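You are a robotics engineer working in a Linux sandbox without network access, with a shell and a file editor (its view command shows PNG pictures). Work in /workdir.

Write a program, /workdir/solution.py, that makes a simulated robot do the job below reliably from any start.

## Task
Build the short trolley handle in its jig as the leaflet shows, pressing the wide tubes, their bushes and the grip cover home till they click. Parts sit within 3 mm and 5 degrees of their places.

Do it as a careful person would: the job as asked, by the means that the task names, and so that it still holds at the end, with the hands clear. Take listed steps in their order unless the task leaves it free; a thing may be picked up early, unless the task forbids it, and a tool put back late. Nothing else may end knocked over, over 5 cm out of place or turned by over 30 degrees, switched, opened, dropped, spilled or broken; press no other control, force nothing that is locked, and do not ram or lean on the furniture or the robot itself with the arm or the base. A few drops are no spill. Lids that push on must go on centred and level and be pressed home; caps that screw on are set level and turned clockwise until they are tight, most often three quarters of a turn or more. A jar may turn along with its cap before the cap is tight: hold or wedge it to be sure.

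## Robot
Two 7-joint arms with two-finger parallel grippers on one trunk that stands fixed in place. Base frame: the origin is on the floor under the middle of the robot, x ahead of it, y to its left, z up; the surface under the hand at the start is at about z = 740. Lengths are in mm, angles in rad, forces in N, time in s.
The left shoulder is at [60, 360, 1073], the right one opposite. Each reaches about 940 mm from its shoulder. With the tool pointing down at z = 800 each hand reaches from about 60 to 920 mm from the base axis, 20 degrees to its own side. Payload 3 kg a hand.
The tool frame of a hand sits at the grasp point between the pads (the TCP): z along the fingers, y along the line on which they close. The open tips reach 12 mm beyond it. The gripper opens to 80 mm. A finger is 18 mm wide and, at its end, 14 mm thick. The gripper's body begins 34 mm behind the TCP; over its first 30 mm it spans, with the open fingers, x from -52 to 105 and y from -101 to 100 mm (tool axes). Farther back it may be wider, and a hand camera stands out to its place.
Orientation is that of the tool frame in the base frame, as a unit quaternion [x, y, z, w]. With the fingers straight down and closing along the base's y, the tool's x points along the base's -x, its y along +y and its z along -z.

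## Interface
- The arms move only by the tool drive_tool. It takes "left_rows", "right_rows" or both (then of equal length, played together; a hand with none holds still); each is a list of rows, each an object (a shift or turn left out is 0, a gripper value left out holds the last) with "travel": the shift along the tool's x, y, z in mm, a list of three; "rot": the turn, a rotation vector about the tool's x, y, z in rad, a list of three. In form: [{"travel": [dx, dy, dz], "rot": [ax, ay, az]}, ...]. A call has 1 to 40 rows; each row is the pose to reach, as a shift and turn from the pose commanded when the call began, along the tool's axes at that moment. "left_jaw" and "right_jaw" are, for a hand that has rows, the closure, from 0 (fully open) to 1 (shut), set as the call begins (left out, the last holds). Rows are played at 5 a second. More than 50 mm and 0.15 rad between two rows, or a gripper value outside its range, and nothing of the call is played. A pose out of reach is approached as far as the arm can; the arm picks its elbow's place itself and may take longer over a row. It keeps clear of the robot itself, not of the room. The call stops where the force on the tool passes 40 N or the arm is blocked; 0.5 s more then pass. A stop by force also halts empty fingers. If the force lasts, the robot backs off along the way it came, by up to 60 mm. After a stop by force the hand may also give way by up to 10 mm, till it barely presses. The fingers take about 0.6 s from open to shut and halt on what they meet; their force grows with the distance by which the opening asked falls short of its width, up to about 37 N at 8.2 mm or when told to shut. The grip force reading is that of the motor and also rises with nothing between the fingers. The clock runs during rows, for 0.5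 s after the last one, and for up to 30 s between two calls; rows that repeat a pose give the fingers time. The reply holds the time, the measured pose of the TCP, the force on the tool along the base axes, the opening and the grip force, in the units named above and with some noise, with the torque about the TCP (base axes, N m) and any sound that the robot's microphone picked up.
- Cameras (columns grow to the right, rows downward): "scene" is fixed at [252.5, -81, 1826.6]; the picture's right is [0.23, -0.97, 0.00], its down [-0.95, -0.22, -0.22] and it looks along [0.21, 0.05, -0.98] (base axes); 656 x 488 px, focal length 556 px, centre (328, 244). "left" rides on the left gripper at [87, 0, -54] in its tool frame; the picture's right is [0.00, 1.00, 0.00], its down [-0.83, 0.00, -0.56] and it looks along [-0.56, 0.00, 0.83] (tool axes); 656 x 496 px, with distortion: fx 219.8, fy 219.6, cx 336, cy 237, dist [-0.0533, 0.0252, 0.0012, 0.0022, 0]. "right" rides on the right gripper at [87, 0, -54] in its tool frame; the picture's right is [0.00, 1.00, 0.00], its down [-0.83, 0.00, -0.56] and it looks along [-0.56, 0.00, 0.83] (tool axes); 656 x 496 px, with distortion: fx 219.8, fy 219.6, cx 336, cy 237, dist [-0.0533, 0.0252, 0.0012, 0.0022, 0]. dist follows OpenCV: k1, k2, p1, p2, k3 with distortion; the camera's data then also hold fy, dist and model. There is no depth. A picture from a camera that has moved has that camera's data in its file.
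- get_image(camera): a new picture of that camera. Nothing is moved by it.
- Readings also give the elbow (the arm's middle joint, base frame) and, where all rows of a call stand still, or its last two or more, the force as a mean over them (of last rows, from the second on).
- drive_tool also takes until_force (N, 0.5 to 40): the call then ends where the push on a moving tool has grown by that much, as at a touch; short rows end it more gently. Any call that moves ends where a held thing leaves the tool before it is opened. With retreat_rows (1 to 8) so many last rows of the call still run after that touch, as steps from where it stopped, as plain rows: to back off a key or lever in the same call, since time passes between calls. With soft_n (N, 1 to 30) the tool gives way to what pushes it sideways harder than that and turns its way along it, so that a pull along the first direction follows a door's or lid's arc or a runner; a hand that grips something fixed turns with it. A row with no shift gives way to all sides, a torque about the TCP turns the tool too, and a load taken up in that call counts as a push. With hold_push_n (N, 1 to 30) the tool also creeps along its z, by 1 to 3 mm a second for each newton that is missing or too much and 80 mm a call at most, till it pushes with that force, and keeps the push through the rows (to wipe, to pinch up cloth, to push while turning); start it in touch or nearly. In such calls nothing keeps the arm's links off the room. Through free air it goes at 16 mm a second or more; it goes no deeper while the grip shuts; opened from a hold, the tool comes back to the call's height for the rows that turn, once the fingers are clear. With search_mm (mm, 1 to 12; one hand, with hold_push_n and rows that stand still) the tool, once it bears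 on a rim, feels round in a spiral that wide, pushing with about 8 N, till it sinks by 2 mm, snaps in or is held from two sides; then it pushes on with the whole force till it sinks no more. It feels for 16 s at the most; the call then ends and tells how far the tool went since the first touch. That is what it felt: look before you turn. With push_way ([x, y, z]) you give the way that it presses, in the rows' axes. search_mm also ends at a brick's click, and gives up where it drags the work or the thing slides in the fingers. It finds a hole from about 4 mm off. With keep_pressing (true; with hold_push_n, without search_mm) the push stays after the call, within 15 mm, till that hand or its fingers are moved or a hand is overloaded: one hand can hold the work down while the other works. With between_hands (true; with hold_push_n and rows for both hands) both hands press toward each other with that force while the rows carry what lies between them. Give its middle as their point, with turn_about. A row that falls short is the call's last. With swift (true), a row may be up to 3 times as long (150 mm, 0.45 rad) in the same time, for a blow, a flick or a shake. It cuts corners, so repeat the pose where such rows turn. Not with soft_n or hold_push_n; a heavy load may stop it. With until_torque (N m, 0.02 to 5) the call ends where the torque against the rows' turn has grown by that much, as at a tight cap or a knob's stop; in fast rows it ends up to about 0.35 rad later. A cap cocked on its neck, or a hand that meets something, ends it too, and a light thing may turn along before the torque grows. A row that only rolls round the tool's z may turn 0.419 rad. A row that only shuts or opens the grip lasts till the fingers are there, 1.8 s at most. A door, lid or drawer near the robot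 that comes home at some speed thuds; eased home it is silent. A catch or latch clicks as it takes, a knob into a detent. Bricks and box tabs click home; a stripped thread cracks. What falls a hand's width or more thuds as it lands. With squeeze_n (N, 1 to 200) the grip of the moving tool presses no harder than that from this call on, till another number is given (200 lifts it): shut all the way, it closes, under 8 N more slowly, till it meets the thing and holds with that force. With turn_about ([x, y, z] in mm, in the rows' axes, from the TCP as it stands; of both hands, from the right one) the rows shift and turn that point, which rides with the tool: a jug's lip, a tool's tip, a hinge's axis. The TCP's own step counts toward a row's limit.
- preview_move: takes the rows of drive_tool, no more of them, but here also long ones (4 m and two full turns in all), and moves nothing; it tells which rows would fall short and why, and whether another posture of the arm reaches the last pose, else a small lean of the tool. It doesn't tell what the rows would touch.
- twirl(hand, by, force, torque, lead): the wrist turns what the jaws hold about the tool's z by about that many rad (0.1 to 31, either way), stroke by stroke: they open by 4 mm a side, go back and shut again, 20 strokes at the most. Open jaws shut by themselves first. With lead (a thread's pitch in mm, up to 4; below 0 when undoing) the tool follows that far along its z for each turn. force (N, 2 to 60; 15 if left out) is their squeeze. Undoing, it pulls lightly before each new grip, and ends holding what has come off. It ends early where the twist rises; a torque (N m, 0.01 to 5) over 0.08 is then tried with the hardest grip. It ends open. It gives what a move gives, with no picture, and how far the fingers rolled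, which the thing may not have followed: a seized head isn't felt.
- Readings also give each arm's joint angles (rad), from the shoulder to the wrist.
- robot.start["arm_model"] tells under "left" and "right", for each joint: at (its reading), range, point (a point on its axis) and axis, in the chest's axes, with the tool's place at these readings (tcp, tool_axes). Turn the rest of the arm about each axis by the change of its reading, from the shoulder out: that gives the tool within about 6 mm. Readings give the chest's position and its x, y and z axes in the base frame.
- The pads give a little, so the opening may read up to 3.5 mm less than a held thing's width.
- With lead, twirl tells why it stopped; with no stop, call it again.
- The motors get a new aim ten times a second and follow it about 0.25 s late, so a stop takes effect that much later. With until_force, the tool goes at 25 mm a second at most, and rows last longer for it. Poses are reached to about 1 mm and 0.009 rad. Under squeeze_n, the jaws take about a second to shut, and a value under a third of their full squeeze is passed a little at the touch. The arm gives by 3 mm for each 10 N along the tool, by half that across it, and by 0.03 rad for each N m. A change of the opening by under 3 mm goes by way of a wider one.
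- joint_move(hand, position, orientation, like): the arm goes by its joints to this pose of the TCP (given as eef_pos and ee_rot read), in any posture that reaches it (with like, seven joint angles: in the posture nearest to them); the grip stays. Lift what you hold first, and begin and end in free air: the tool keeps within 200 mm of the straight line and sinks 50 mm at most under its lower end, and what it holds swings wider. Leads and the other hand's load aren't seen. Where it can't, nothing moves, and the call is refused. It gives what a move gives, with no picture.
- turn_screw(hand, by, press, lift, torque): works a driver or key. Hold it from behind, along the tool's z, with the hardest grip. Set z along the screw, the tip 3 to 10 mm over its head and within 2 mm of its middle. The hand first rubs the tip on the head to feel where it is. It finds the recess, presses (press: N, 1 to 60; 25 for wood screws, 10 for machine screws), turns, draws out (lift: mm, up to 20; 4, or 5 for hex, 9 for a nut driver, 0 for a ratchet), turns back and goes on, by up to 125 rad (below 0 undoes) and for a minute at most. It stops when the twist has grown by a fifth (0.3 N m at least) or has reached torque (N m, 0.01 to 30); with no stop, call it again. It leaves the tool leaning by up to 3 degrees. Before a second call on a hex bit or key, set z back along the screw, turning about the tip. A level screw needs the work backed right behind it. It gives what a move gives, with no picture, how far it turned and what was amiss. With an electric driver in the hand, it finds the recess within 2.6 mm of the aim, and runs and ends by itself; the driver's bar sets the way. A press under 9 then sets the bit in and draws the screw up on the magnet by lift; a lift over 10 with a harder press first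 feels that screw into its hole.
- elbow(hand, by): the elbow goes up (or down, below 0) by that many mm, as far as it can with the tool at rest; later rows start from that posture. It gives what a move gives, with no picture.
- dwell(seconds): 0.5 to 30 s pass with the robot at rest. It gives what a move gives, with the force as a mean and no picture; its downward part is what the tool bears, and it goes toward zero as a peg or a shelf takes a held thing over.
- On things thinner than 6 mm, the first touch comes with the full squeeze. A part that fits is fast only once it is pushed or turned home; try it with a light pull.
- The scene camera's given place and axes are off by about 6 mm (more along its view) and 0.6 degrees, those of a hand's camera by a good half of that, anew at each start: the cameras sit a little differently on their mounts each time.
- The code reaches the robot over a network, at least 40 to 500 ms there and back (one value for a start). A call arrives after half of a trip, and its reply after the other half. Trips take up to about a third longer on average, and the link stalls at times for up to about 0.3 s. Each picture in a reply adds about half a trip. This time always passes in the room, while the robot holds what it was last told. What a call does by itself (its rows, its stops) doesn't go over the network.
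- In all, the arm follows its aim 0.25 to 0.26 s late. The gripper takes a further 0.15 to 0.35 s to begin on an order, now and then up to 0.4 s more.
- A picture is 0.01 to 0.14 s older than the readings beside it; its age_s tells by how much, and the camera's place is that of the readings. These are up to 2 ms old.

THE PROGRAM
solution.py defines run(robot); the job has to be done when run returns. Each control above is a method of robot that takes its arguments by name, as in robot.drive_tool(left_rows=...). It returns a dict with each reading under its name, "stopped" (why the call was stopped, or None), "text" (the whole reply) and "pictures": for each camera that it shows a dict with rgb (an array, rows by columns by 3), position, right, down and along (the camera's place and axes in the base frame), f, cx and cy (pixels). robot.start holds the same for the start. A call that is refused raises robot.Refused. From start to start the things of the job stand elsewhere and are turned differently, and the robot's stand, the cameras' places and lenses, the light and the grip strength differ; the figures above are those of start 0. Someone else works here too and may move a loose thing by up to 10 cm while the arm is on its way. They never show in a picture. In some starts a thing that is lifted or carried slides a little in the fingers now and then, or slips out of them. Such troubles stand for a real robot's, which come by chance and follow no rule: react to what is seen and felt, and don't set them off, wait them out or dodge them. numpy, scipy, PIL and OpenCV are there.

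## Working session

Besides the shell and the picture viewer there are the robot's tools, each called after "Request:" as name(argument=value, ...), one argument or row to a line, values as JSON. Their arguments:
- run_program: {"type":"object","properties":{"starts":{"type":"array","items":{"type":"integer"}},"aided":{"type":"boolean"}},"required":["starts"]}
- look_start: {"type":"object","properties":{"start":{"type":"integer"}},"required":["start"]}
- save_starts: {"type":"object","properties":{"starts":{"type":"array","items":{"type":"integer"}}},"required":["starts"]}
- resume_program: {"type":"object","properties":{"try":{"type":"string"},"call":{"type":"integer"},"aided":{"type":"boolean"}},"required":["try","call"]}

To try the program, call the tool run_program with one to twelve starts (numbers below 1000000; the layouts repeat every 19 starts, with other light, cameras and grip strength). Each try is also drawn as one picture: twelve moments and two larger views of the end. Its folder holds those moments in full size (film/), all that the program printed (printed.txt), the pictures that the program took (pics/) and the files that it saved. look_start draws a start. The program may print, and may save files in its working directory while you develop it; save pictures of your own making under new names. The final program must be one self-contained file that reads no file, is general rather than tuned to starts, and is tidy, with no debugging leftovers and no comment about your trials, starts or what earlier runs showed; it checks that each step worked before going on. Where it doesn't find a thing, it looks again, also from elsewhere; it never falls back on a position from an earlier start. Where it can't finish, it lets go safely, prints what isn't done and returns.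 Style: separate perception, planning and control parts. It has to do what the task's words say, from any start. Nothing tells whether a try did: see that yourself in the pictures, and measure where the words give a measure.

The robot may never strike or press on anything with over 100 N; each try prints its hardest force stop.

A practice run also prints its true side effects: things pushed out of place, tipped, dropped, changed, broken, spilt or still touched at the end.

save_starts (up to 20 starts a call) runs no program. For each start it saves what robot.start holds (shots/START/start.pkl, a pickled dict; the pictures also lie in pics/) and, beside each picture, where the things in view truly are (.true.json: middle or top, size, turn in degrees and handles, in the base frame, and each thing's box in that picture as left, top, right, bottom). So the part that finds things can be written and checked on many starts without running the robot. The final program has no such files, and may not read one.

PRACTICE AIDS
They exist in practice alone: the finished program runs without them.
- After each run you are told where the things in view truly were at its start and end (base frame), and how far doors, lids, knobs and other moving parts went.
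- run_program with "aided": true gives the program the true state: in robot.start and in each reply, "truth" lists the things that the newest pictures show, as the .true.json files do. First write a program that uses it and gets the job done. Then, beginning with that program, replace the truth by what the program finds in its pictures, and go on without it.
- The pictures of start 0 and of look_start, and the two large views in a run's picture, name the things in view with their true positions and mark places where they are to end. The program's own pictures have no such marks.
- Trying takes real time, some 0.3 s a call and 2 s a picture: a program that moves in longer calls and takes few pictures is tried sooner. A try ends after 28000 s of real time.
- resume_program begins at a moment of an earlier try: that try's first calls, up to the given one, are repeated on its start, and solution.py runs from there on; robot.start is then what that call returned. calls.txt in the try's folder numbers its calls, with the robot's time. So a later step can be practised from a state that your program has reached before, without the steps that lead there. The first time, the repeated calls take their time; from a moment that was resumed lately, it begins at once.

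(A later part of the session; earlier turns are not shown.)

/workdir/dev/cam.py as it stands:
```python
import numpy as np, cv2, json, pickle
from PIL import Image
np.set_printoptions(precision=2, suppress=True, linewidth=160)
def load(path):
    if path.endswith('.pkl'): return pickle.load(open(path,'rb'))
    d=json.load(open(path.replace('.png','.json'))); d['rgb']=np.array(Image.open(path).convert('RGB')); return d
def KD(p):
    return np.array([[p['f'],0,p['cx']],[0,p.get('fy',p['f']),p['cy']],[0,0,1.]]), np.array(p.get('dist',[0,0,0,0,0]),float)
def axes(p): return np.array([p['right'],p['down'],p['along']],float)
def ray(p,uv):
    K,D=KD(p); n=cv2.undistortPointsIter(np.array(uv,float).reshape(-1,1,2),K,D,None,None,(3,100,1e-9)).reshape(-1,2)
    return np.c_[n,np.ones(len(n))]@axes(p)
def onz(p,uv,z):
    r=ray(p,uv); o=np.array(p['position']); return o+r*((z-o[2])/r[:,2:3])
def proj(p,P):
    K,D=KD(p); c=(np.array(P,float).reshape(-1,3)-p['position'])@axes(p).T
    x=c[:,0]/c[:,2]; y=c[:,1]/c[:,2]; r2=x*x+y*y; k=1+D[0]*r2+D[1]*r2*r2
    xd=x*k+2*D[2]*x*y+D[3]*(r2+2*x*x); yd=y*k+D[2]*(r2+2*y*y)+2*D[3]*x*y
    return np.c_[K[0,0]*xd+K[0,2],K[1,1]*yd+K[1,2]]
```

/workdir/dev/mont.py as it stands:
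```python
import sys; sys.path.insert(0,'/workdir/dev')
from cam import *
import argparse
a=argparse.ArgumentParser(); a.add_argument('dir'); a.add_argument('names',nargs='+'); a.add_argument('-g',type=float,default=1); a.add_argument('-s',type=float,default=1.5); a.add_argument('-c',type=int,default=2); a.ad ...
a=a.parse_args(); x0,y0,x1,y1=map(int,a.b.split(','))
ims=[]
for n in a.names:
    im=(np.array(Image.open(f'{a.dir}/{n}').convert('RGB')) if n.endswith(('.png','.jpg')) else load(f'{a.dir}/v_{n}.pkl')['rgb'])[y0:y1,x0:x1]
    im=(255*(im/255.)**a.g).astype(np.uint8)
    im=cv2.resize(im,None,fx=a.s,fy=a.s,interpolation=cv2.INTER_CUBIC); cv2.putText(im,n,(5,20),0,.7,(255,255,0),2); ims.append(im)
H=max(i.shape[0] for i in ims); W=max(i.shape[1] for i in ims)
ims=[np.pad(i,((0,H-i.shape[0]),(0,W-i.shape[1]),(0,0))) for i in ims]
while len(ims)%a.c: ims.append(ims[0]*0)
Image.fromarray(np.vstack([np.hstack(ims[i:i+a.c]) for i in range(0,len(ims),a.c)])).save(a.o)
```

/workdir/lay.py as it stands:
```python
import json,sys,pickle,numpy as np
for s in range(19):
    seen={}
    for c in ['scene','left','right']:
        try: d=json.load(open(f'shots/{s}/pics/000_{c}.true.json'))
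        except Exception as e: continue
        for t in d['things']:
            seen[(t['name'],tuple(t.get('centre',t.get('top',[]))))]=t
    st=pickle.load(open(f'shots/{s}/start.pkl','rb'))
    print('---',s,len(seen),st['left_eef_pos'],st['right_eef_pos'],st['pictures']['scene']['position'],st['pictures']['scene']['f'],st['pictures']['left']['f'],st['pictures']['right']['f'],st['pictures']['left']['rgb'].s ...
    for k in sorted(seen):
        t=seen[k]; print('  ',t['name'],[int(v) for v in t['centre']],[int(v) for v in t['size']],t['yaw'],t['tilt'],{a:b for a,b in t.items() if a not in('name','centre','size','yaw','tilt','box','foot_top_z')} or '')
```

```bash
cd /workdir; cat runs/008_start3/printed.txt | cut -c1-230; ls runs/008_start3 runs/008_start3/film; cat runs/008_start3/calls.txt | head -50
```

```text
8 r at       [423.    2.7 804.1] e [-0.5  1.2 -0.9] [-0.01 -0.11  0.2 ] F [0.1 0.6 0.5] [-0.02, 0.01, -0.03] w 35.7 0.1  
9 r close    [422.9   2.5 804. ] e [-0.45  0.64 -0.73] [-0.01 -0.08  0.14] F [-0.3 -0.1  0.4] [0.02, -0.02, 0.04] w 20.1 29.2  
10 r lifted   [424.1   0.3 879.7] e [ 0.6 -1.2 -0.3] [ 0.1  -0.12  0.2 ] F [ 0.5 -0.1 -1.1] [0.0, -0.02, 0.01] w 20.1 29.1  
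16 r touch    [ 521.1 -201.   803.9] e [ 0.92 -0.79  3.57] [-0.11  0.   -0.11] F [ 0.6  0.6 -0.4] [0.03, 0.02, 0.01] w 20.1 29.1 stopped in row 7 (right hand): the force on the tool changed by as much as was asked; the commanded p
17 r still    [ 521.1 -201.   803.9] e [0. 0. 0.] [-0.11  0.   -0.11] F [ 0.6 -0.1  0.1] [0.0, 0.01, -0.01] w 20.1 29.0  
19 r open     [ 521.1 -201.   803.9] e [0. 0. 0.] [-0.08  0.   -0.08] F [0.2 0.5 0.4] [-0.03, 0.02, -0.02] w 35.5 0.1  
20 r up       [ 519.9 -200.2  863.8] e [-1.2  0.8 -0.1] [-0.06  0.   -0.06] F [-0.2  0.4  0.1] [0.02, -0.01, -0.03] w 35.5 0.1  
25 r at       [411.4 -64.  804.9] e [-0.6  0.  -0.1] [ 0.    0.   -0.18] F [ 1.  -0.5 -0.4] [0.01, -0.04, -0.01] w 35.5 0.0  
26 r close    [411.5 -64.1 804.7] e [-0.32 -0.1  -0.27] [ 0.    0.   -0.13] F [ 1.  -0.7 -1.2] [-0.01, -0.01, 0.03] w 19.3 29.2  
27 r lifted   [412.  -64.4 878. ] e [ 0.  -0.4 -2. ] [-0.02  0.11 -0.07] F [ 0.8  0.6 -1. ] [-0.02, 0.02, -0.01] w 19.3 29.5  
30 l          [480.9 349.3 947.3] e [ 0.93 -0.55 67.3 ] [-0.07  0.   -0.03] F [ 2.1  0.3 -1.7] [0.03, 0.12, -0.01] w 80.0 0.1 stopped in row 2 (right hand): the held thing left the tool; the commanded pose is now the measured one 
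35 l at       [412.9 186.6 755.6] e [-1.4 -0.8  0.6] [-0.08  0.08  0.11] F [0.2 0.3 0.6] [-0.02, -0.01, -0.01] w 56.1 0.1  
37 l close    [413.1 186.6 755.6] e [-0.78 -0.56  0.42] [-0.22  0.05  0.08] F [ 1.2 -0.1  0.3] [0.1, -0.02, 0.0] w 39.5 29.2  
38 l lifted   [415.7 185.5 880.5] e [ 1.4 -1.9  0.5] [-0.08  0.08  0.11] F [ 1.4 -0.1 -2.1] [0.02, 0.04, 0.0] w 39.5 28.4  
41 l pre      [536.3  -1.3 792.1] e [ 1.3 -1.3  2.1] [ 0.24 -0.08  0.  ] F [ 0.  -0.1  0.1] [-0.03, -0.01, 0.01] w 39.5 29.1  
42 l pre      [535.6  -0.3 780.1] e [ 0.6 -0.3  0.1] [0. 0. 0.] F [0.3 0.5 0. ] [-0.01, 0.05, -0.02] w 39.5 29.0  
42 l pre      [535.2   0.  772.7] e [ 0.2  0.  -0.3] [-0.16 -0.    0.  ] F [ 0.4 -0.3 -0.1] [0.0, -0.03, 0.01] w 39.5 28.7  
   TRUE foot bracket [535.0, 1.0, 774.0] -90.0 0 [757.0, 791.0]
   TRUE wide tube [461.0, -274.0, 750.0] 60.0 90 [740.0, 760.0]
   TRUE wide tube [521.0, -200.0, 780.0] 90.0 0 [740.0, 820.0]
44 l touch    [534.9   0.5 768.6] e [-0.1  0.5  8.6] [-0.16  0.16  0.08] F [ 1.4 -1.7  0.5] [0.1, -0.01, 0.01] w 39.5 29.3 stopped in row 5 (left hand): the force on the tool changed by as much as was asked; the commanded pose now
45 l still    [535.    0.6 768.7] e [0.1 0.1 0.1] [-0.16  0.16  0.  ] F [-0.1 -2.8  0.3] [0.11, 0.01, -0.01] w 39.5 28.8  
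46 l open     [534.9   1.7 768.6] e [0.  1.2 0. ] [-0.16  0.16  0.  ] F [-0.7  0.1  0. ] [0.0, 0.02, 0.02] w 55.4 0.1  
47 l up       [535.6   1.1 846. ] e [ 0.7   0.24 -2.6 ] [-0.11  0.11  0.  ] F [0.3 0.4 0.1] [-0.01, 0.04, 0.03] w 55.4 0.1  
   TRUE foot bracket [535.0, 0.0, 767.0] -90.0 0 [750.0, 784.0]
54 r pre      [537.3  70.  864.6] e [ 2.3  0.  -0.4] [0.08 0.08 0.16] F [-1.3  0.   0.3] [0.01, 0.0, 0.01] w 0.1 22.5  
54 r pre      [535.9  69.7 855. ] e [ 0.9 -0.3  0. ] [0.08 0.08 0.16] F [-0.6  0.8  0. ] [0.0, 0.03, -0.01] w 0.1 23.0  
55 r pre      [535.4  68.6 851.4] e [ 0.4 -1.4 -0.6] [0.08 0.08 0.16] F [-0.1  0.  -0.8] [0.02, 0.05, 0.03] w 0.1 22.7  
59 r touch    [534.8  68.6 824.4] e [-0.2 -1.4 -0.6] [0.08 0.08 0.16] F [-0.3 -0.4 -0.1] [-0.01, -0.01, 0.02] w 0.1 22.5  
60 r still    [534.8  68.6 824.5] e [-0.14 -0.98 -0.32] [0.06 0.06 0.11] F [-0.3 -0.1  0.4] [0.01, -0.01, 0.02] w 0.1 22.8  
61 r press    [535.   67.6 823.5] e [ 0.1  -1.69 -0.22] [0.04 0.04 0.08] F [ 0.4 -0.3 -0.6] [0.01, 0.02, 0.01] w 0.1 22.9  
62 r press    [535.2  68.6 822.6] e [ 0.27 -0.18 -0.06] [0.03 0.03 0.06] F [-0.2 -0.7  0.6] [-0.05, -0.01, 0.0] w 0.1 22.8  
63 r press    [536.   68.7 822.3] e [ 0.99 -0.03  0.66] [0.02 0.02 0.04] F [0.  0.9 0. ] [-0.01, 0.02, 0.0] w 0.1 22.9  
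64 r press    [535.   68.5 821. ] e [-0.31 -0.22  0.16] [0.01 0.01 0.03] F [-0.1 -0.2 -0.2] [-0.02, 0.02, 0.01] w 0.1 22.7  
66 r press    [535.   68.6 819.6] e [-0.21 -0.05 -0.29] [0.01 0.01 0.02] F [ 0.3  0.1 -1. ] [-0.03, 0.0, -0.03] w 0.1 22.6  
67 r press    [535.8  68.6 818.6] e [ 0.65 -0.04 -0.2 ] [0.01 0.01 0.01] F [-0.1 -0.5  0.7] [0.01, -0.03, 0.03] w 0.1 23.3  
68 r press    [535.9  68.8 817.7] e [ 0.55  0.17 -0.04] [0.   0.   0.01] F [-0.3  0.4 -0.9] [0.01, 0.01, -0.01] w 0.1 22.6  
69 r press    [536.   68.9 816.8] e [0.49 0.22 0.07] [0.   0.   0.01] F [0.6 0.  0.3] [0.03, -0.01, -0.03] w 0.1 22.5  
70 r press    [536.   68.8 815.4] e [ 0.34  0.06 -0.35] [0. 0. 0.] F [-0.4 -0.2  0. ] [0.03, 0.02, 0.01] w 0.1 22.2  
71 r press    [536.2  68.7 814.3] e [ 0.44 -0.06 -0.34] [0. 0. 0.] F [-0.6  0.  -0.2] [0.02, 0.0, 0.0] w 0.1 22.4  
72 r relax    [536.2  68.8 814.4] e [0.  0.1 0.1] [0. 0. 0.] F [ 0.6 -0.1  0.6] [-0.01, 0.03, 0.03] w 0.1 22.7  
73 r open     [536.2  68.7 814.3] e [ 0.   -0.03 -0.03] [0. 0. 0.] F [0.1 0.1 0.9] [0.0, 0.02, 0.02] w 36.1 0.0  
74 r up       [534.4  66.7 873.7] e [-1.8  -2.02 -0.62] [0. 0. 0.] F [0.  0.1 0.5] [0.0, 0.03, 0.02] w 36.1 0.1  
   TRUE foot bracket [535.0, 0.0, 767.0] -90.0 0 [750.0, 784.0]
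   TRUE wide tube [461.0, -274.0, 750.0] 60.0 90 [740.0, 760.0]
   TRUE wide tube [521.0, -200.0, 780.0] 90.0 0 [740.0, 820.0]
79 r at       [ 519.4 -199.3  803.9] e [-0.6  0.7 -1.1] [-0.08 -0.24 -0.08] F [ 0.1  0.  -0.3] [-0.01, -0.01, -0.01] w 36.1 0.1  
80 r close    [ 519.4 -199.5  804.3] e [-0.42  0.29 -0.37] [-0.06 -0.17 -0.06] F [-0.4  0.2  0.3] [0.0, 0.0, -0.01] w 19.7 29.5  
81 r lifted   [ 520.4 -201.6  879.9] e [ 0.4 -1.6 -0.1] [ 0.08  0.24 -0.16] F [ 0.3  0.1 -1.1] [0.02, 0.04, 0.0] w 19.7 29.1  
83 r pre      [534.8 -70.3 865.6] e [-0.2 -0.3  0.6] [-0.   -0.16  0.16] F [ 0.1 -0.3  0.1] [-0.01, 0.03, -0.01] w 19.7 29.1  
84 r pre      [534.7 -70.  855.6] e [-0.3  0.   0.6] [0.   0.   0.16] F [ 0.2 -1.2 -0.4] [-0.01, 0.0, 0.0] w 19.7 28.9  
85 r pre      [534.5 -70.2 852.9] e [-0.5 -0.2  0.9] [0.   0.   0.16] F [-0.6 -0.2 -0.1] [0.03, 0.01, -0.02] w 19.7 28.2  
87 r touch    [535.4 -69.3 846.4] e [ 0.4  0.7 21.4] [-0.   -0.16  0.16] F [ 0.1  0.  -0.5] [-0.01, -0.03, 0.01] w 19.7 29.1 stopped in row 6 (right hand): the force on the tool changed by as much as was asked; the commanded pose 
89 r push     [535.9 -68.5 825.5] e [  0.5   0.8 -20.9] [ 0.08 -0.24  0.16] F [-7.  -1.6 23.9] [-0.01, 0.11, 0.0] w 19.8 28.7  {'heard': 'snap'}
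90 r still    [535.9 -68.5 825.5] e [0. 0. 0.] [ 0.24 -0.24  0.16] F [-6.1 -1.7 23.6] [0.02, 0.14, -0.05] w 19.7 28.9  
92 r open     [535.8 -68.7 825.7] e [-0.1 -0.2  0.2] [ 0.24 -0.24  0.16] F [ 0.6 -0.4  0.1] [-0.01, -0.02, 0.0] w 35.3 0.1  
93 r up       [536.3 -70.5 875.4] e [  0.43  -1.94 -10.16] [-0.07  0.07 -0.21] F [-0.2  0.3 -0.5] [0.01, -0.02, 0.02] w 35.3 0.1  
   TRUE foot bracket [535.0, -1.0, 767.0] -90.0 0 [750.0, 784.0]
   TRUE wide tube [461.0, -274.0, 750.0] 60.0 90 [740.0, 760.0]
   TRUE wide tube [535.0, -71.0, 806.0] 90.0 0 [766.0, 846.0]
98 r at       [680.8  30.  763.8] e [-0.9 -0.1  0.3] [ 0.1   0.05 -0.18] F [ 0.4 -0.9  1.2] [-0.06, -0.03, 0.04] w 37.6 0.0  
99 r close    [680.6  29.8 763.2] e [-0.83 -0.27 -0.39] [ 0.07  0.04 -0.12] F [-0.9  0.2  0. ] [0.01, 0.02, -0.02] w 21.1 28.5  
100 r lifted   [682.3  28.8 900.9] e [ 0.6 -1.3  0.9] [-0.05  0.1  -0.18] F [ 0.2  0.7 -1.3] [0.02, 0.02, 0.01] w 21.1 28.8  
103 r pre      [533.9  70.3 883. ] e [-1.1  0.3  1. ] [-0.32 -0.32  0.16] F [0.3 0.2 0.2] [-0.03, -0.04, 0.01] w 21.1 29.0  
104 r pre      [534.7  70.6 876.2] e [-0.3  0.6  0.2] [0.08 0.24 0.16] F [-0.9 -0.1 -0.3] [-0.04, -0.03, -0.04] w 21.1 29.1  
104 r pre      [535.4  70.5 872.2] e [ 0.4  0.5 -0.3] [0.   0.   0.16] F [-0.3 -0.7 -0.3] [0.01, 0.0, 0.02] w 21.1 29.3  
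107 r touch    [535.8  69.8 861.4] e [ 0.8 -0.2  4.4] [0.   0.16 0.16] F [-0.9 -1.7 -0.9] [-0.11, 0.0, 0.02] w 21.1 29.3 stopped in row 8 (right hand): the force on the tool changed by as much as was asked; the commanded pose now 
108 r still    [535.8  69.9 861.4] e [0.  0.1 0. ] [0.   0.16 0.16] F [ 1.2 -2.6 -0.8] [-0.13, -0.05, 0.03] w 21.1 29.5  
109 r press    [535.8  70.2 861.4] e [0.  0.4 1. ] [0.   0.32 0.16] F [ 0.  -2.1  0.4] [-0.18, -0.02, 0.01] w 21.1 29.0  
110 r press    [535.9  69.9 861.3] e [ 0.1  -0.02  1.6 ] [-0.    0.06  0.11] F [-0.9 -3.7  4. ] [-0.09, 0.01, 0.03] w 21.1 29.5  
111 r press    [536.   70.2 861.4] e [0.2  0.28 2.7 ] [0.   0.23 0.11] F [-0.6 -3.5  3.3] [-0.15, 0.06, 0.03] w 21.1 29.0  
112 r press    [536.1  69.9 861.3] e [ 0.3  -0.02  3.6 ] [-0.    0.06  0.11] F [-1.6 -4.2  5.2] [-0.16, 0.07, 0.03] w 21.1 28.9  
114 r press    [535.8  70.2 861.3] e [0.   0.28 4.6 ] [0.08 0.15 0.11] F [-2.  -5.3  9.8] [-0.23, 0.07, 0.05] w 21.1 29.4  
115 r press    [535.8  70.2 861.3] e [0.   0.28 5.6 ] [0.08 0.15 0.11] F [-1.5 -6.3  8.5] [-0.2, 0.03, 0.05] w 21.1 29.2  
116 r press    [535.8  70.3 861.3] e [0.   0.38 6.6 ] [0.16 0.23 0.03] F [-1.4 -6.4 10.9] [-0.26, 0.03, 0.06] w 21.1 28.9  
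117 r press    [535.5  70.6 861.4] e [-0.3   0.68  7.7 ] [0.24 0.15 0.03] F [-1.6 -6.8 13.2] [-0.22, 0.04, 0.09] w 21.1 28.9  
118 r press    [535.6  70.7 861.4] e [-0.2   0.78  8.7 ] [0.24 0.15 0.03] F [-2.1 -6.7 15.2] [-0.21, 0.04, 0.08] w 21.1 29.5  
119 r press    [535.6  70.5 861.3] e [-0.2   0.58  9.6 ] [ 0.24 -0.02  0.03] F [-3.3 -6.3 16.1] [-0.16, 0.09, 0.08] w 21.1 28.9  
120 r relax    [535.1  70.5 860.9] e [-0.5  0.  -0.4] [ 0.16 -0.1   0.11] F [ 1.7 -1.3 -0.5] [0.01, -0.13, 0.01] w 21.1 28.8  
121 r open     [534.9  70.9 861.1] e [-0.55  0.4  -0.08] [ 0.11 -0.07  0.08] F [-0.2  0.2  0.3] [-0.01, 0.01, -0.01] w 38.1 0.0  
122 r up       [534.8  71.4 911.9] e [-0.49  0.78  0.74] [ 0.08 -0.05  0.06] F [-0.6  0.8 -0.2] [-0.02, 0.04, 0.0] w 38.1 0.0  
   TRUE foot bracket [535.0, 0.0, 767.0] -90.0 0 [750.0, 784.0]
   TRUE guide bush [535.0, 70.0, 849.0] -90.0 0 [838.0, 860.0]
   TRUE guide bush [618.0, -72.0, 751.0] -53.0 0 [740.0, 762.0]
127 r at       [618.8 -72.4 763.4] e [ 0.8 -0.4 -0.1] [ 0.15 -0.2  -0.13] F [-0.3  0.   0.3] [0.01, -0.02, -0.01] w 38.1 0.1  
128 r close    [618.7 -72.4 763.1] e [ 0.46 -0.28 -0.37] [-0.2   0.27  0.01] F [-0.4 -0.5  0.2] [0.0, -0.03, 0.03] w 21.4 28.5  
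130 r lifted   [618.9 -69.9 900.2] e [0.9 2.1 0.2] [-0.15  0.2  -0.13] F [ 0.   0.4 -0.6] [0.0, -0.02, 0.01] w 21.4 28.8  
132 r pre      [535.2 -69.7 882. ] e [0.2 0.3 0. ] [-0.16 -0.16 -0.32] F [-0.2  0.1  0. ] [-0.02, -0.03, 0.03] w 21.4 28.8  
133 r pre      [535.1 -70.  876.2] e [0.1 0.  0.2] [-0.24 -0.08  0.16] F [0.4 0.6 0. ] [-0.01, 0.0, -0.02] w 21.4 28.8  
134 r pre      [535.5 -70.9 872.7] e [ 0.5 -0.9  0.2] [-0.24 -0.08  0.16] F [-0.2  0.8  0.1] [-0.03, 0.01, 0.0] w 21.4 29.0  
135 r touch    [535.6 -70.1 867.8] e [ 0.6 -0.1 10.8] [-0.32  0.    0.16] F [0.6 0.  0.1] [0.01, 0.0, -0.02] w 21.4 29.0 stopped in row 5 (right hand): the force on the tool changed by as much as was asked; the commanded pose now 
136 r still    [535.6 -70.1 867.8] e [0. 0. 0.] [-0.24 -0.08  0.16] F [-0.2  0.2  0.1] [-0.01, -0.03, 0.05] w 21.4 29.4  
137 r press    [534.5 -70.3 867. ] e [-1.1 -0.2  0.2] [ 0.15 -0.06  0.03] F [ 0.   0.8 -0.2] [0.01, -0.04, 0.02] w 21.4 28.5  
138 r press    [534.8 -70.5 866.1] e [-0.47 -0.34  0.24] [ 0.27 -0.04  0.1 ] F [-0.2 -0.3 -0.9] [-0.05, -0.02, -0.01] w 21.4 28.9  
140 r press    [534.7 -70.4 864.8] e [-0.43 -0.14 -0.13] [ 0.19 -0.03  0.07] F [ 0.  -0.1  0. ] [-0.02, 0.02, -0.01] w 21.4 28.8  
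141 r press    [534.9 -70.3 864.1] e [-0.1   0.    0.21] [ 0.13 -0.02  0.05] F [ 0.3 -0.2 -0.2] [-0.01, 0.02, 0.02] w 21.4 28.8  
142 r press    [534.8 -70.3 862.5] e [-0.17  0.   -0.45] [ 0.09 -0.01  0.04] F [-0.2  0.7  0.4] [0.01, 0.04, 0.01] w 21.4 29.1  
143 r press    [534.9 -70.2 862.2] e [-0.02  0.1   0.38] [ 0.06 -0.01  0.02] F [ 0.1 -0.1  2.3] [-0.01, 0.01, -0.01] w 21.4 28.7  
144 r press    [534.2 -70.1 861. ] e [-0.71  0.17  0.07] [-0.12  0.16  0.02] F [0.1 0.1 3.9] [-0.11, 0.08, -0.01] w 21.4 29.4  {'heard': 'snap'}
145 r press    [534.3 -70.1 861. ] e [-0.61  0.17  1.07] [-0.12  0.16  0.02] F [-0.8  0.   5.2] [-0.13, 0.07, 0.01] w 21.4 28.7  
147 r press    [534.4 -70.1 861. ] e [-0.51  0.17  2.07] [-0.2   0.24  0.02] F [-0.8 -0.3  7.5] [-0.12, 0.12, -0.03] w 21.4 29.0  
148 r press    [534.6 -70.1 860.9] e [-0.31  0.17  2.97] [-0.2   0.24  0.02] F [-1.1 -0.6  9.2] [-0.13, 0.21, 0.02] w 21.4 29.0  
149 r relax    [534.5 -70.1 861. ] e [-0.1  0.   0.1] [-0.12  0.16  0.02] F [-0.3 -0.1  2.8] [-0.11, 0.08, 0.02] w 21.4 29.0  
150 r open     [534.5 -70.1 860.2] e [-0.1  0.  -0.7] [-0.12  0.16  0.02] F [-0.2 -0.2  0.1] [0.0, 0.01, -0.01] w 38.0 0.0  
151 r up       [535.1 -69.4 910.7] e [0.53 0.7  0.01] [-0.08  0.11  0.01] F [-0.1 -1.1  0. ] [0.03, -0.02, -0.03] w 38.0 0.0  
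   TRUE foot bracket [535.0, 0.0, 767.0] -90.0 0 [750.0, 784.0]
   TRUE guide bush [535.0, 70.0, 849.0] -90.0 0 [838.0, 860.0]
   TRUE guide bush [535.0, -70.0, 849.0] -90.0 0 [838.0, 860.0]
runs/008_start3:
calls.txt
film
film.png
pics
printed.txt
solution.py
v_bush_held.pkl
v_bush_in0.pkl
v_bush_in1.pkl
v_bush_pre.pkl
v_foot_held.pkl
v_foot_in.pkl
v_foot_pre.pkl
v_tube_held.pkl
v_tube_in.pkl
v_tube_in2.pkl
v_tube_pre.pkl

runs/008_start3/film:
00_0s.png
01_13s.png
02_29s.png
03_41s.png
04_53s.png
05_70s.png
06_80s.png
07_97s.png
08_109s.png
09_121s.png
10_143s.png
11_151s.png
1 2.0 s drive_tool
2 3.7 s drive_tool
3 6.1 s drive_tool
4 7.0 s drive_tool
5 7.8 s drive_tool
6 9.0 s drive_tool
7 9.9 s drive_tool
8 10.0 s get_image
9 13.2 s drive_tool
10 14.2 s drive_tool
11 16.1 s drive_tool
12 17.1 s drive_tool
13 18.6 s drive_tool
14 19.8 s drive_tool
15 20.5 s drive_tool
16 22.9 s drive_tool
17 23.9 s drive_tool
18 24.6 s drive_tool
19 25.8 s drive_tool
20 26.8 s drive_tool
21 26.9 s get_image
22 29.3 s drive_tool
23 30.0 s drive_tool
24 32.9 s drive_tool
25 34.1 s drive_tool
26 34.9 s drive_tool
27 36.7 s drive_tool
28 37.9 s drive_tool
29 38.0 s get_image
30 39.6 s drive_tool
31 40.7 s drive_tool
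32 41.5 s drive_tool
33 42.3 s drive_tool
34 42.3 s get_image
35 44.0 s drive_tool
36 44.9 s drive_tool
37 46.1 s drive_tool
38 47.1 s drive_tool
39 47.1 s get_image
40 50.3 s drive_tool
41 52.9 s drive_tool
42 53.6 s drive_tool
43 54.4 s drive_tool
44 55.2 s drive_tool
45 55.2 s get_image
46 58.6 s drive_tool
47 59.6 s drive_tool
48 60.8 s drive_tool
49 61.9 s drive_tool
50 63.1 s drive_tool
```

View /workdir/start0/pics/000_scene.png

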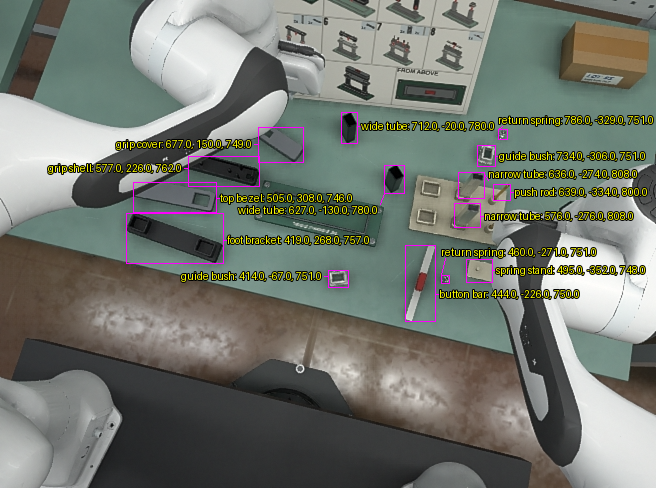

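View /workdir/runs/008_start3/film.png

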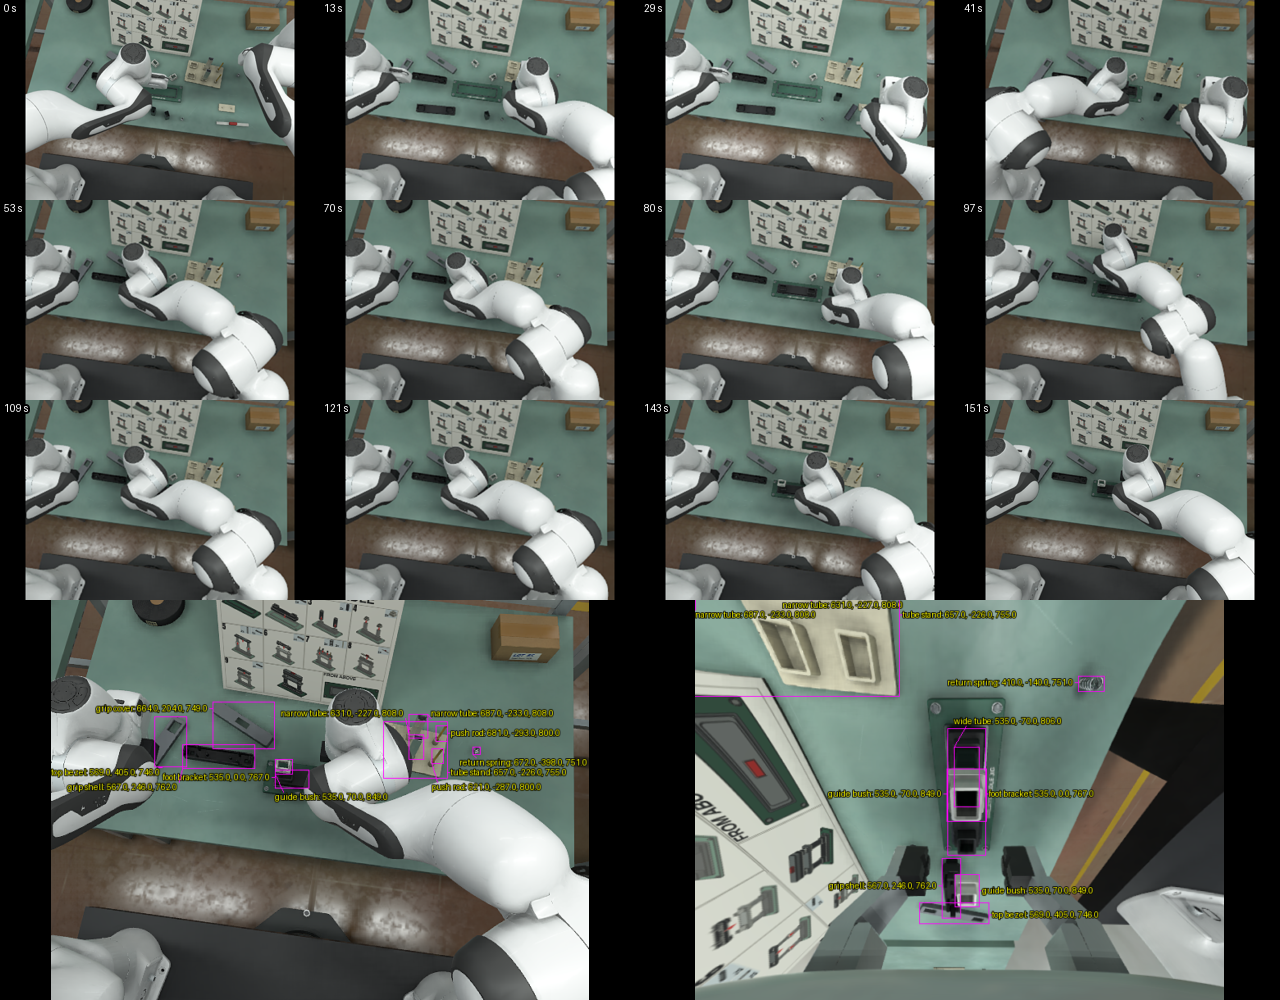

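```bash
cd /workdir; mkdir -p keep/r8; cp runs/008_start3/v_*.pkl keep/r8/; python dev/mont.py keep/r8 tube_held foot_held foot_pre bush_held bush_pre bush_in0 -g 0.7 -s 1.5 -c 2
```

```text
(no output)
```

View /workdir/pics/m.png

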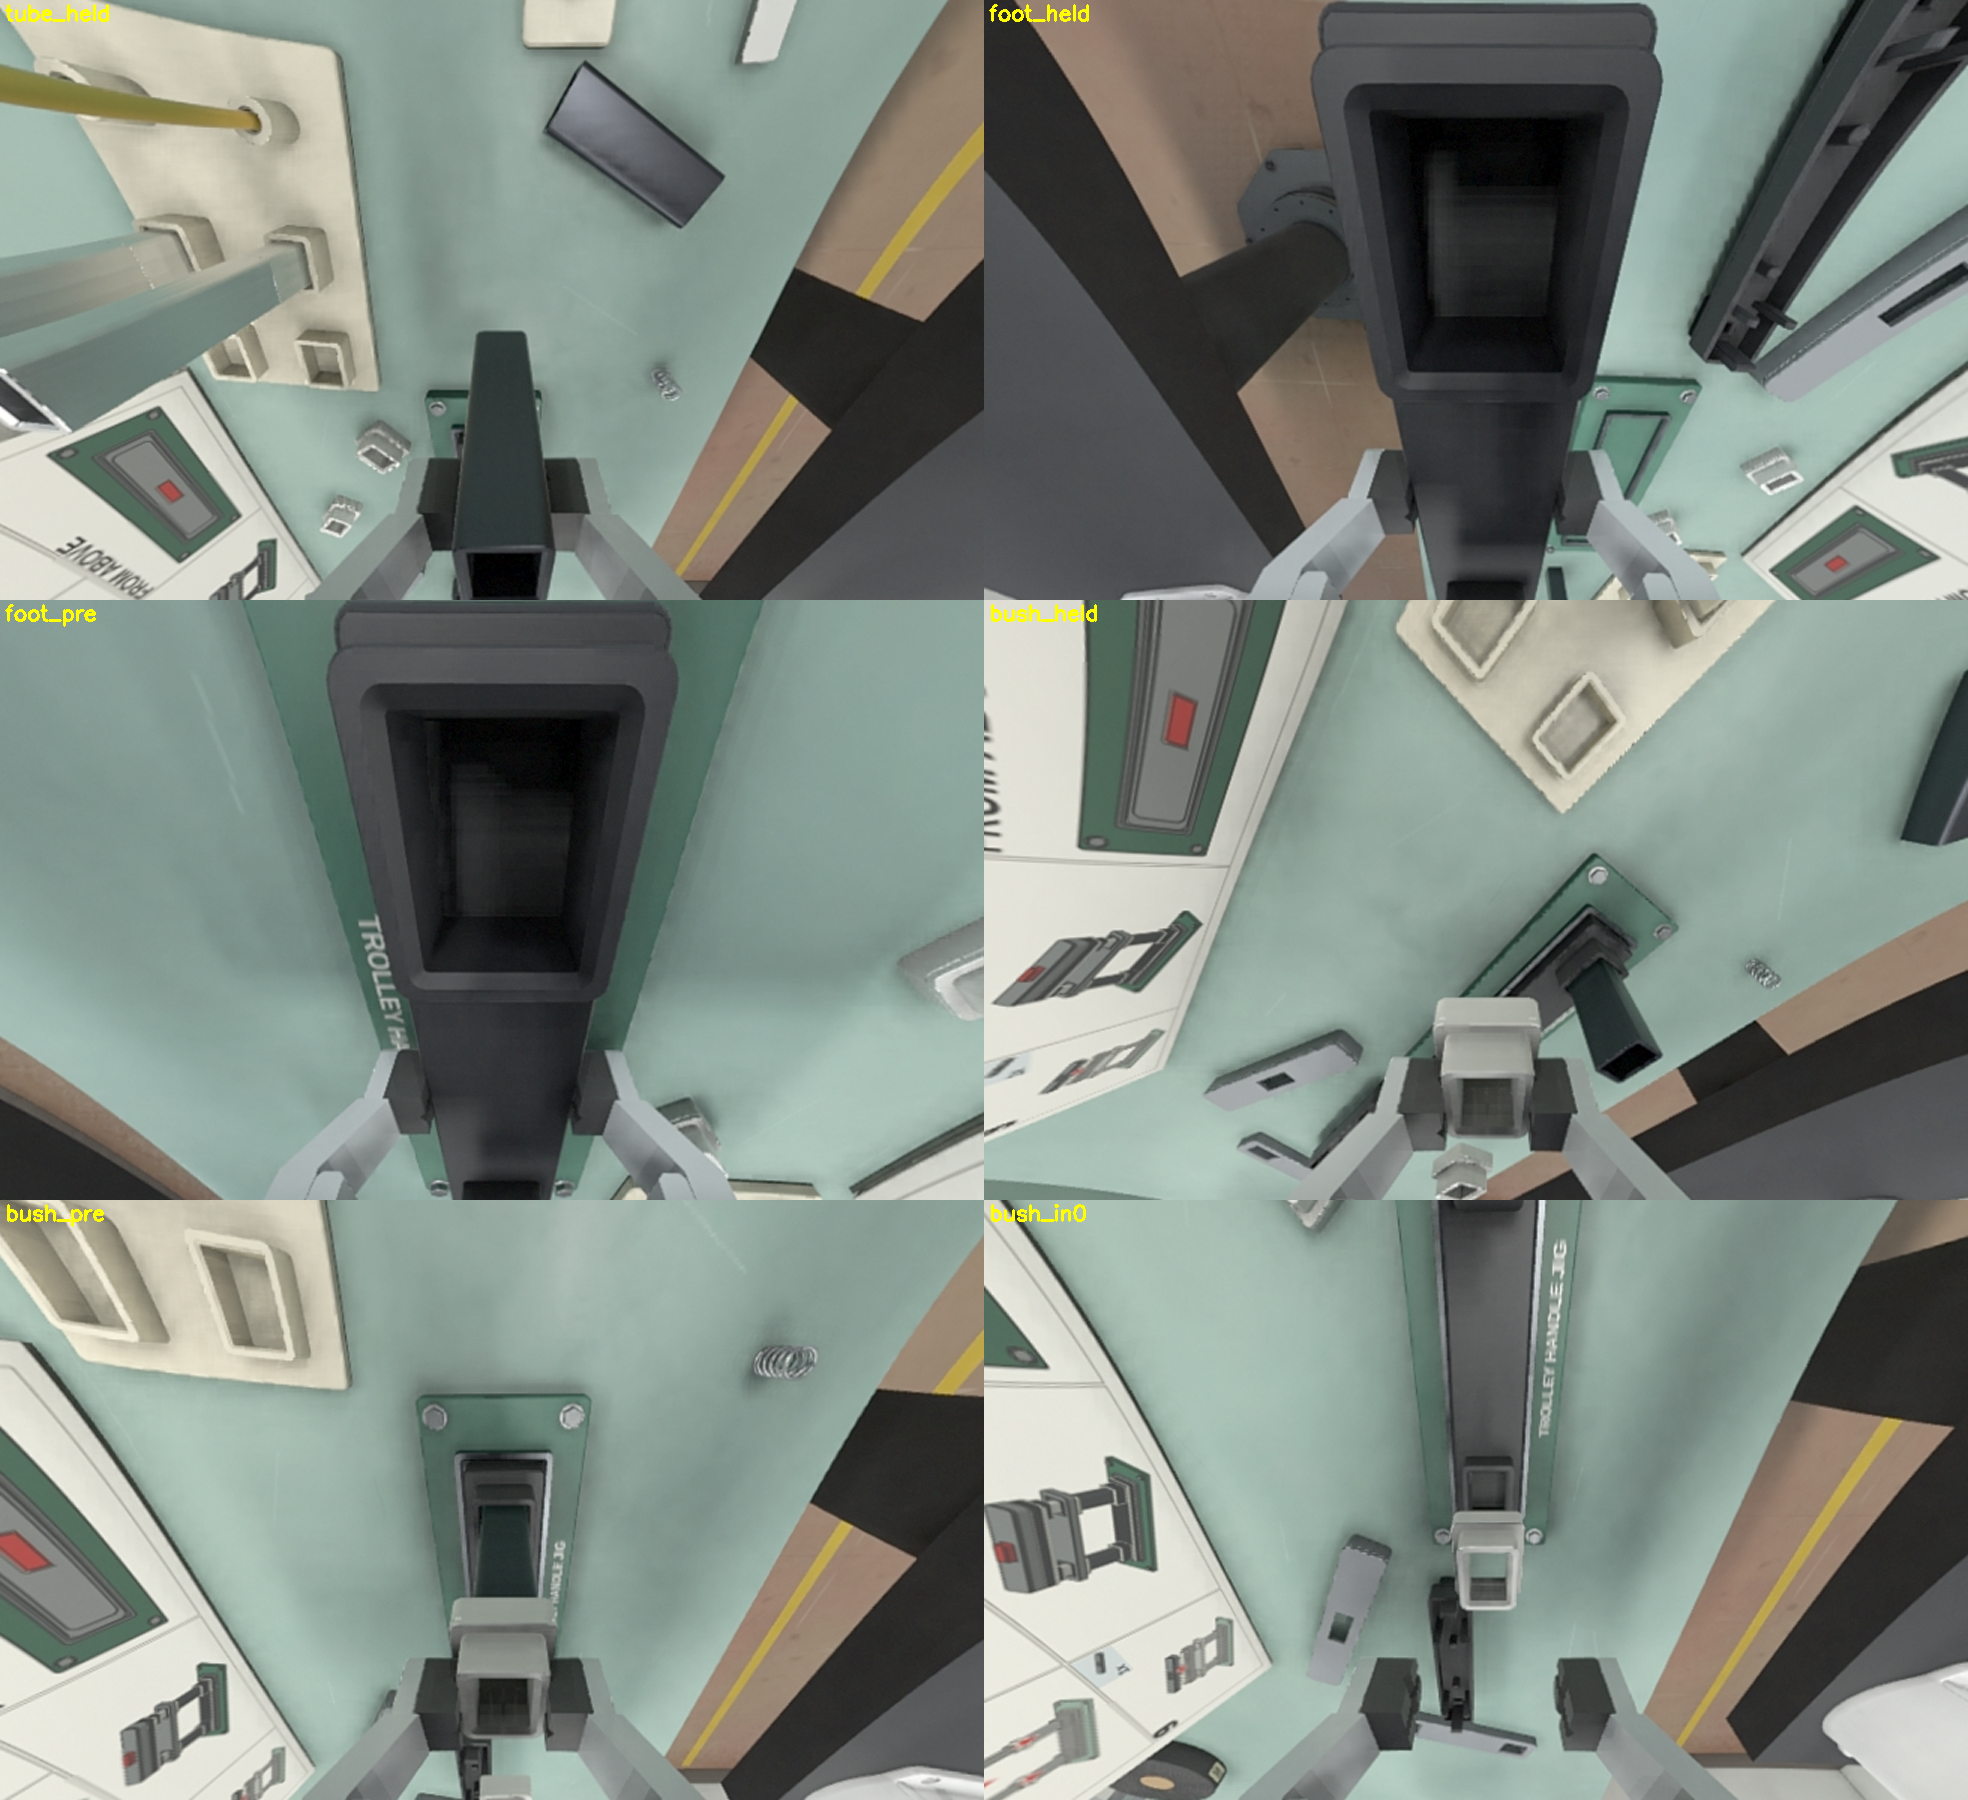

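```bash
cd /workdir; cat > dev/laymap.py <<'E'
import json,numpy as np,cv2,pickle
W,H=480,330;S=.4
ims=[]
col={'foot':(0,0,0),'wide':(255,0,0),'bush':(0,160,255),'narrow':(120,120,120),'rod':(0,200,200),'return':(255,0,255),'bezel':(100,100,100),'shell':(60,0,60),'cover':(160,160,160),'bar':(0,0,255),'stand':(0,140,0),'leaf':(0,100,200)}
for s in range(19):
    im=np.full((H,W,3),255,np.uint8)
    P=lambda x,y:(int((620-y)*S),int((1100-x)*S))
    for c in ['scene','left','right']:
        d=json.load(open(f'shots/{s}/pics/000_{c}.true.json'))
        for t in d['things']:
            k=[k for k in col if k in t['name']]; k=k[-1] if k else None
            a=np.radians(t['yaw']); R=np.array([[np.cos(a),-np.sin(a)],[np.sin(a),np.cos(a)]])
            pts=np.array([[1,1],[-1,1],[-1,-1],[1,-1]])*np.array(t['size'][:2])/2@R.T+t['centre'][:2]
            cv2.polylines(im,[np.array([P(*p) for p in pts])],True,col.get(k,(0,255,0)),1)
    for y in (360,-360): cv2.circle(im,P(60,y),int(804*S),(200,200,200))
    cv2.putText(im,str(s),(5,20),0,.7,(0,0,0),2); cv2.rectangle(im,(0,0),(W-1,H-1),(0,0,0)); ims.append(im)
ims.append(ims[0]*0+255)
cv2.imwrite('pics/m.png',np.vstack([np.hstack(ims[i:i+4]) for i in range(0,20,4)]))
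E
python dev/laymap.py; python lay.py | sed -n 1,20p | cut -c1-200; python - <<'E'
import pickle,pprint
st=pickle.load(open('/workdir/shots/0/start.pkl','rb'))
print(st.keys()); pprint.pprint(st['arm_model'],width=200,compact=True)
E
```

```text
--- 0 16 [621.5, 110.1, 1071.0] [479.9, -366.9, 1034.7] [ 252.5  -81.  1826.6] 556.3 219.8 219.8 (496, 656, 3) (488, 656, 3)
   button bar [444, -226, 750] [156, 14, 20] 174.0 0 
   foot bracket [419, 268, 757] [190, 40, 34] -96.0 0 
   grip cover [677, 150, 749] [176, 34, 19] 68.0 0 
   grip shell [577, 226, 762] [176, 34, 44] 88.0 0 
   guide bush [414, -67, 751] [36, 28, 22] 110.0 0 
   guide bush [734, -306, 751] [36, 28, 22] 178.0 0 
   narrow tube [576, -276, 808] [22, 14, 120] -88.0 0 
   narrow tube [636, -274, 808] [22, 14, 120] -88.0 0 
   push rod [579, -336, 800] [6, 6, 105] -88.0 0 
   push rod [639, -334, 800] [6, 6, 105] -88.0 0 
   return spring [460, -271, 751] [12, 12, 22] 56.0 0 
   return spring [786, -329, 751] [12, 12, 22] -7.0 0 
   spring stand [495, -352, 748] [80, 36, 16] -90.0 0 
   top bezel [505, 308, 746] [192, 40, 12] -88.0 0 
   wide tube [627, -130, 780] [28, 20, 80] -136.0 0 
   wide tube [712, -20, 780] [28, 20, 80] 39.0 0 
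--- 1 16 [500.4, 288.4, 984.3] [556.8, -125.9, 1034.2] [ 421.   976.8 1401. ] 511.9 219.8 219.8 (496, 656, 3) (488, 656, 3)
   button bar [801, -263, 750] [156, 14, 20] -134.0 0 
   foot bracket [503, 475, 757] [190, 40, 34] -95.0 0 
dict_keys(['stopped', 'text', 'clock', 'left_eef_pos', 'left_ee_rot', 'left_ft_force', 'left_torque', 'left_grip_width', 'left_grasp_force', 'left_joint angles', 'left_elbow', 'right_eef_pos', 'right_ee_rot', 'right_ft_force', 'right_torque', 'right_grip_width', 'right_grasp_force', 'right_joint angles', 'right_elbow', 'chest position', 'chest axes', 'pictures', 'arm_model'])
{'left': {'at': [0.33877, 0.20124, 0.08622, 1.80781, -0.01902, 1.13324, 0.43127],
          'axis': [[0.0, 0.0, -1.0], [0.3323, 0.9432, 0.0], [-0.1886, 0.0664, -0.9798], [0.4107, 0.9116, -0.0172], [-0.8229, 0.3787, 0.4236], [0.4181, 0.9084, 0.0], [-0.0001, 0.0, 1.0]],
          'point': [[60.0, 360.0, 0.0], [60.0, 360.0, 0.0], [119.6, 339.0, 309.6], [193.2, 305.5, 293.2], [541.6, 146.9, 205.2], [541.6, 146.9, 205.2], [621.5, 110.1, 98.2]],
          'range': [[-2.86234, 2.86234], [-1.72788, 1.72788], [-2.86234, 2.86234], [0.10472, 3.03687], [-2.86234, 2.86234], [-0.57596, 3.12414], [-3.64774, 2.07694]],
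          'slides': [False, False, False, False, False, False, False],
          'tcp': [621.5, 110.1, -1.8],
          'tool_axes': [[-1.0, 0.0, -0.0001], [0.0, 1.0, 0.0], [0.0001, 0.0, -1.0]]},
 'right': {'at': [-0.04189, -0.34156, 0.02461, 2.53369, 0.01012, 0.94946, -0.02461],
           'axis': [[0.0, 0.0, 1.0], [0.0419, 0.9991, 0.0], [-0.3346, 0.014, 0.9422], [0.0188, 0.9998, -0.0082], [0.8128, -0.0201, -0.5822], [0.0247, 0.9997, 0.0], [-0.0001, 0.0, -1.0]],
           'point': [[60.0, -360.0, 0.0], [60.0, -360.0, 0.0], [-45.7, -355.6, 297.7], [32.0, -356.8, 325.4], [392.1, -364.8, 168.9], [392.1, -364.8, 168.9], [480.1, -367.0, 61.9]],
           'range': [[-2.86234, 2.86234], [-1.72788, 1.72788], [-2.86234, 2.86234], [0.10472, 3.03687], [-2.86234, 2.86234], [-0.57596, 3.12414], [-3.64774, 2.07694]],
           'slides': [False, False, False, False, False, False, False],
           'tcp': [480.1, -367.0, -38.1],
           'tool_axes': [[-1.0, 0.0001, 0.0001], [0.0001, 1.0, 0.0], [-0.0001, 0.0, -1.0]]}}
```

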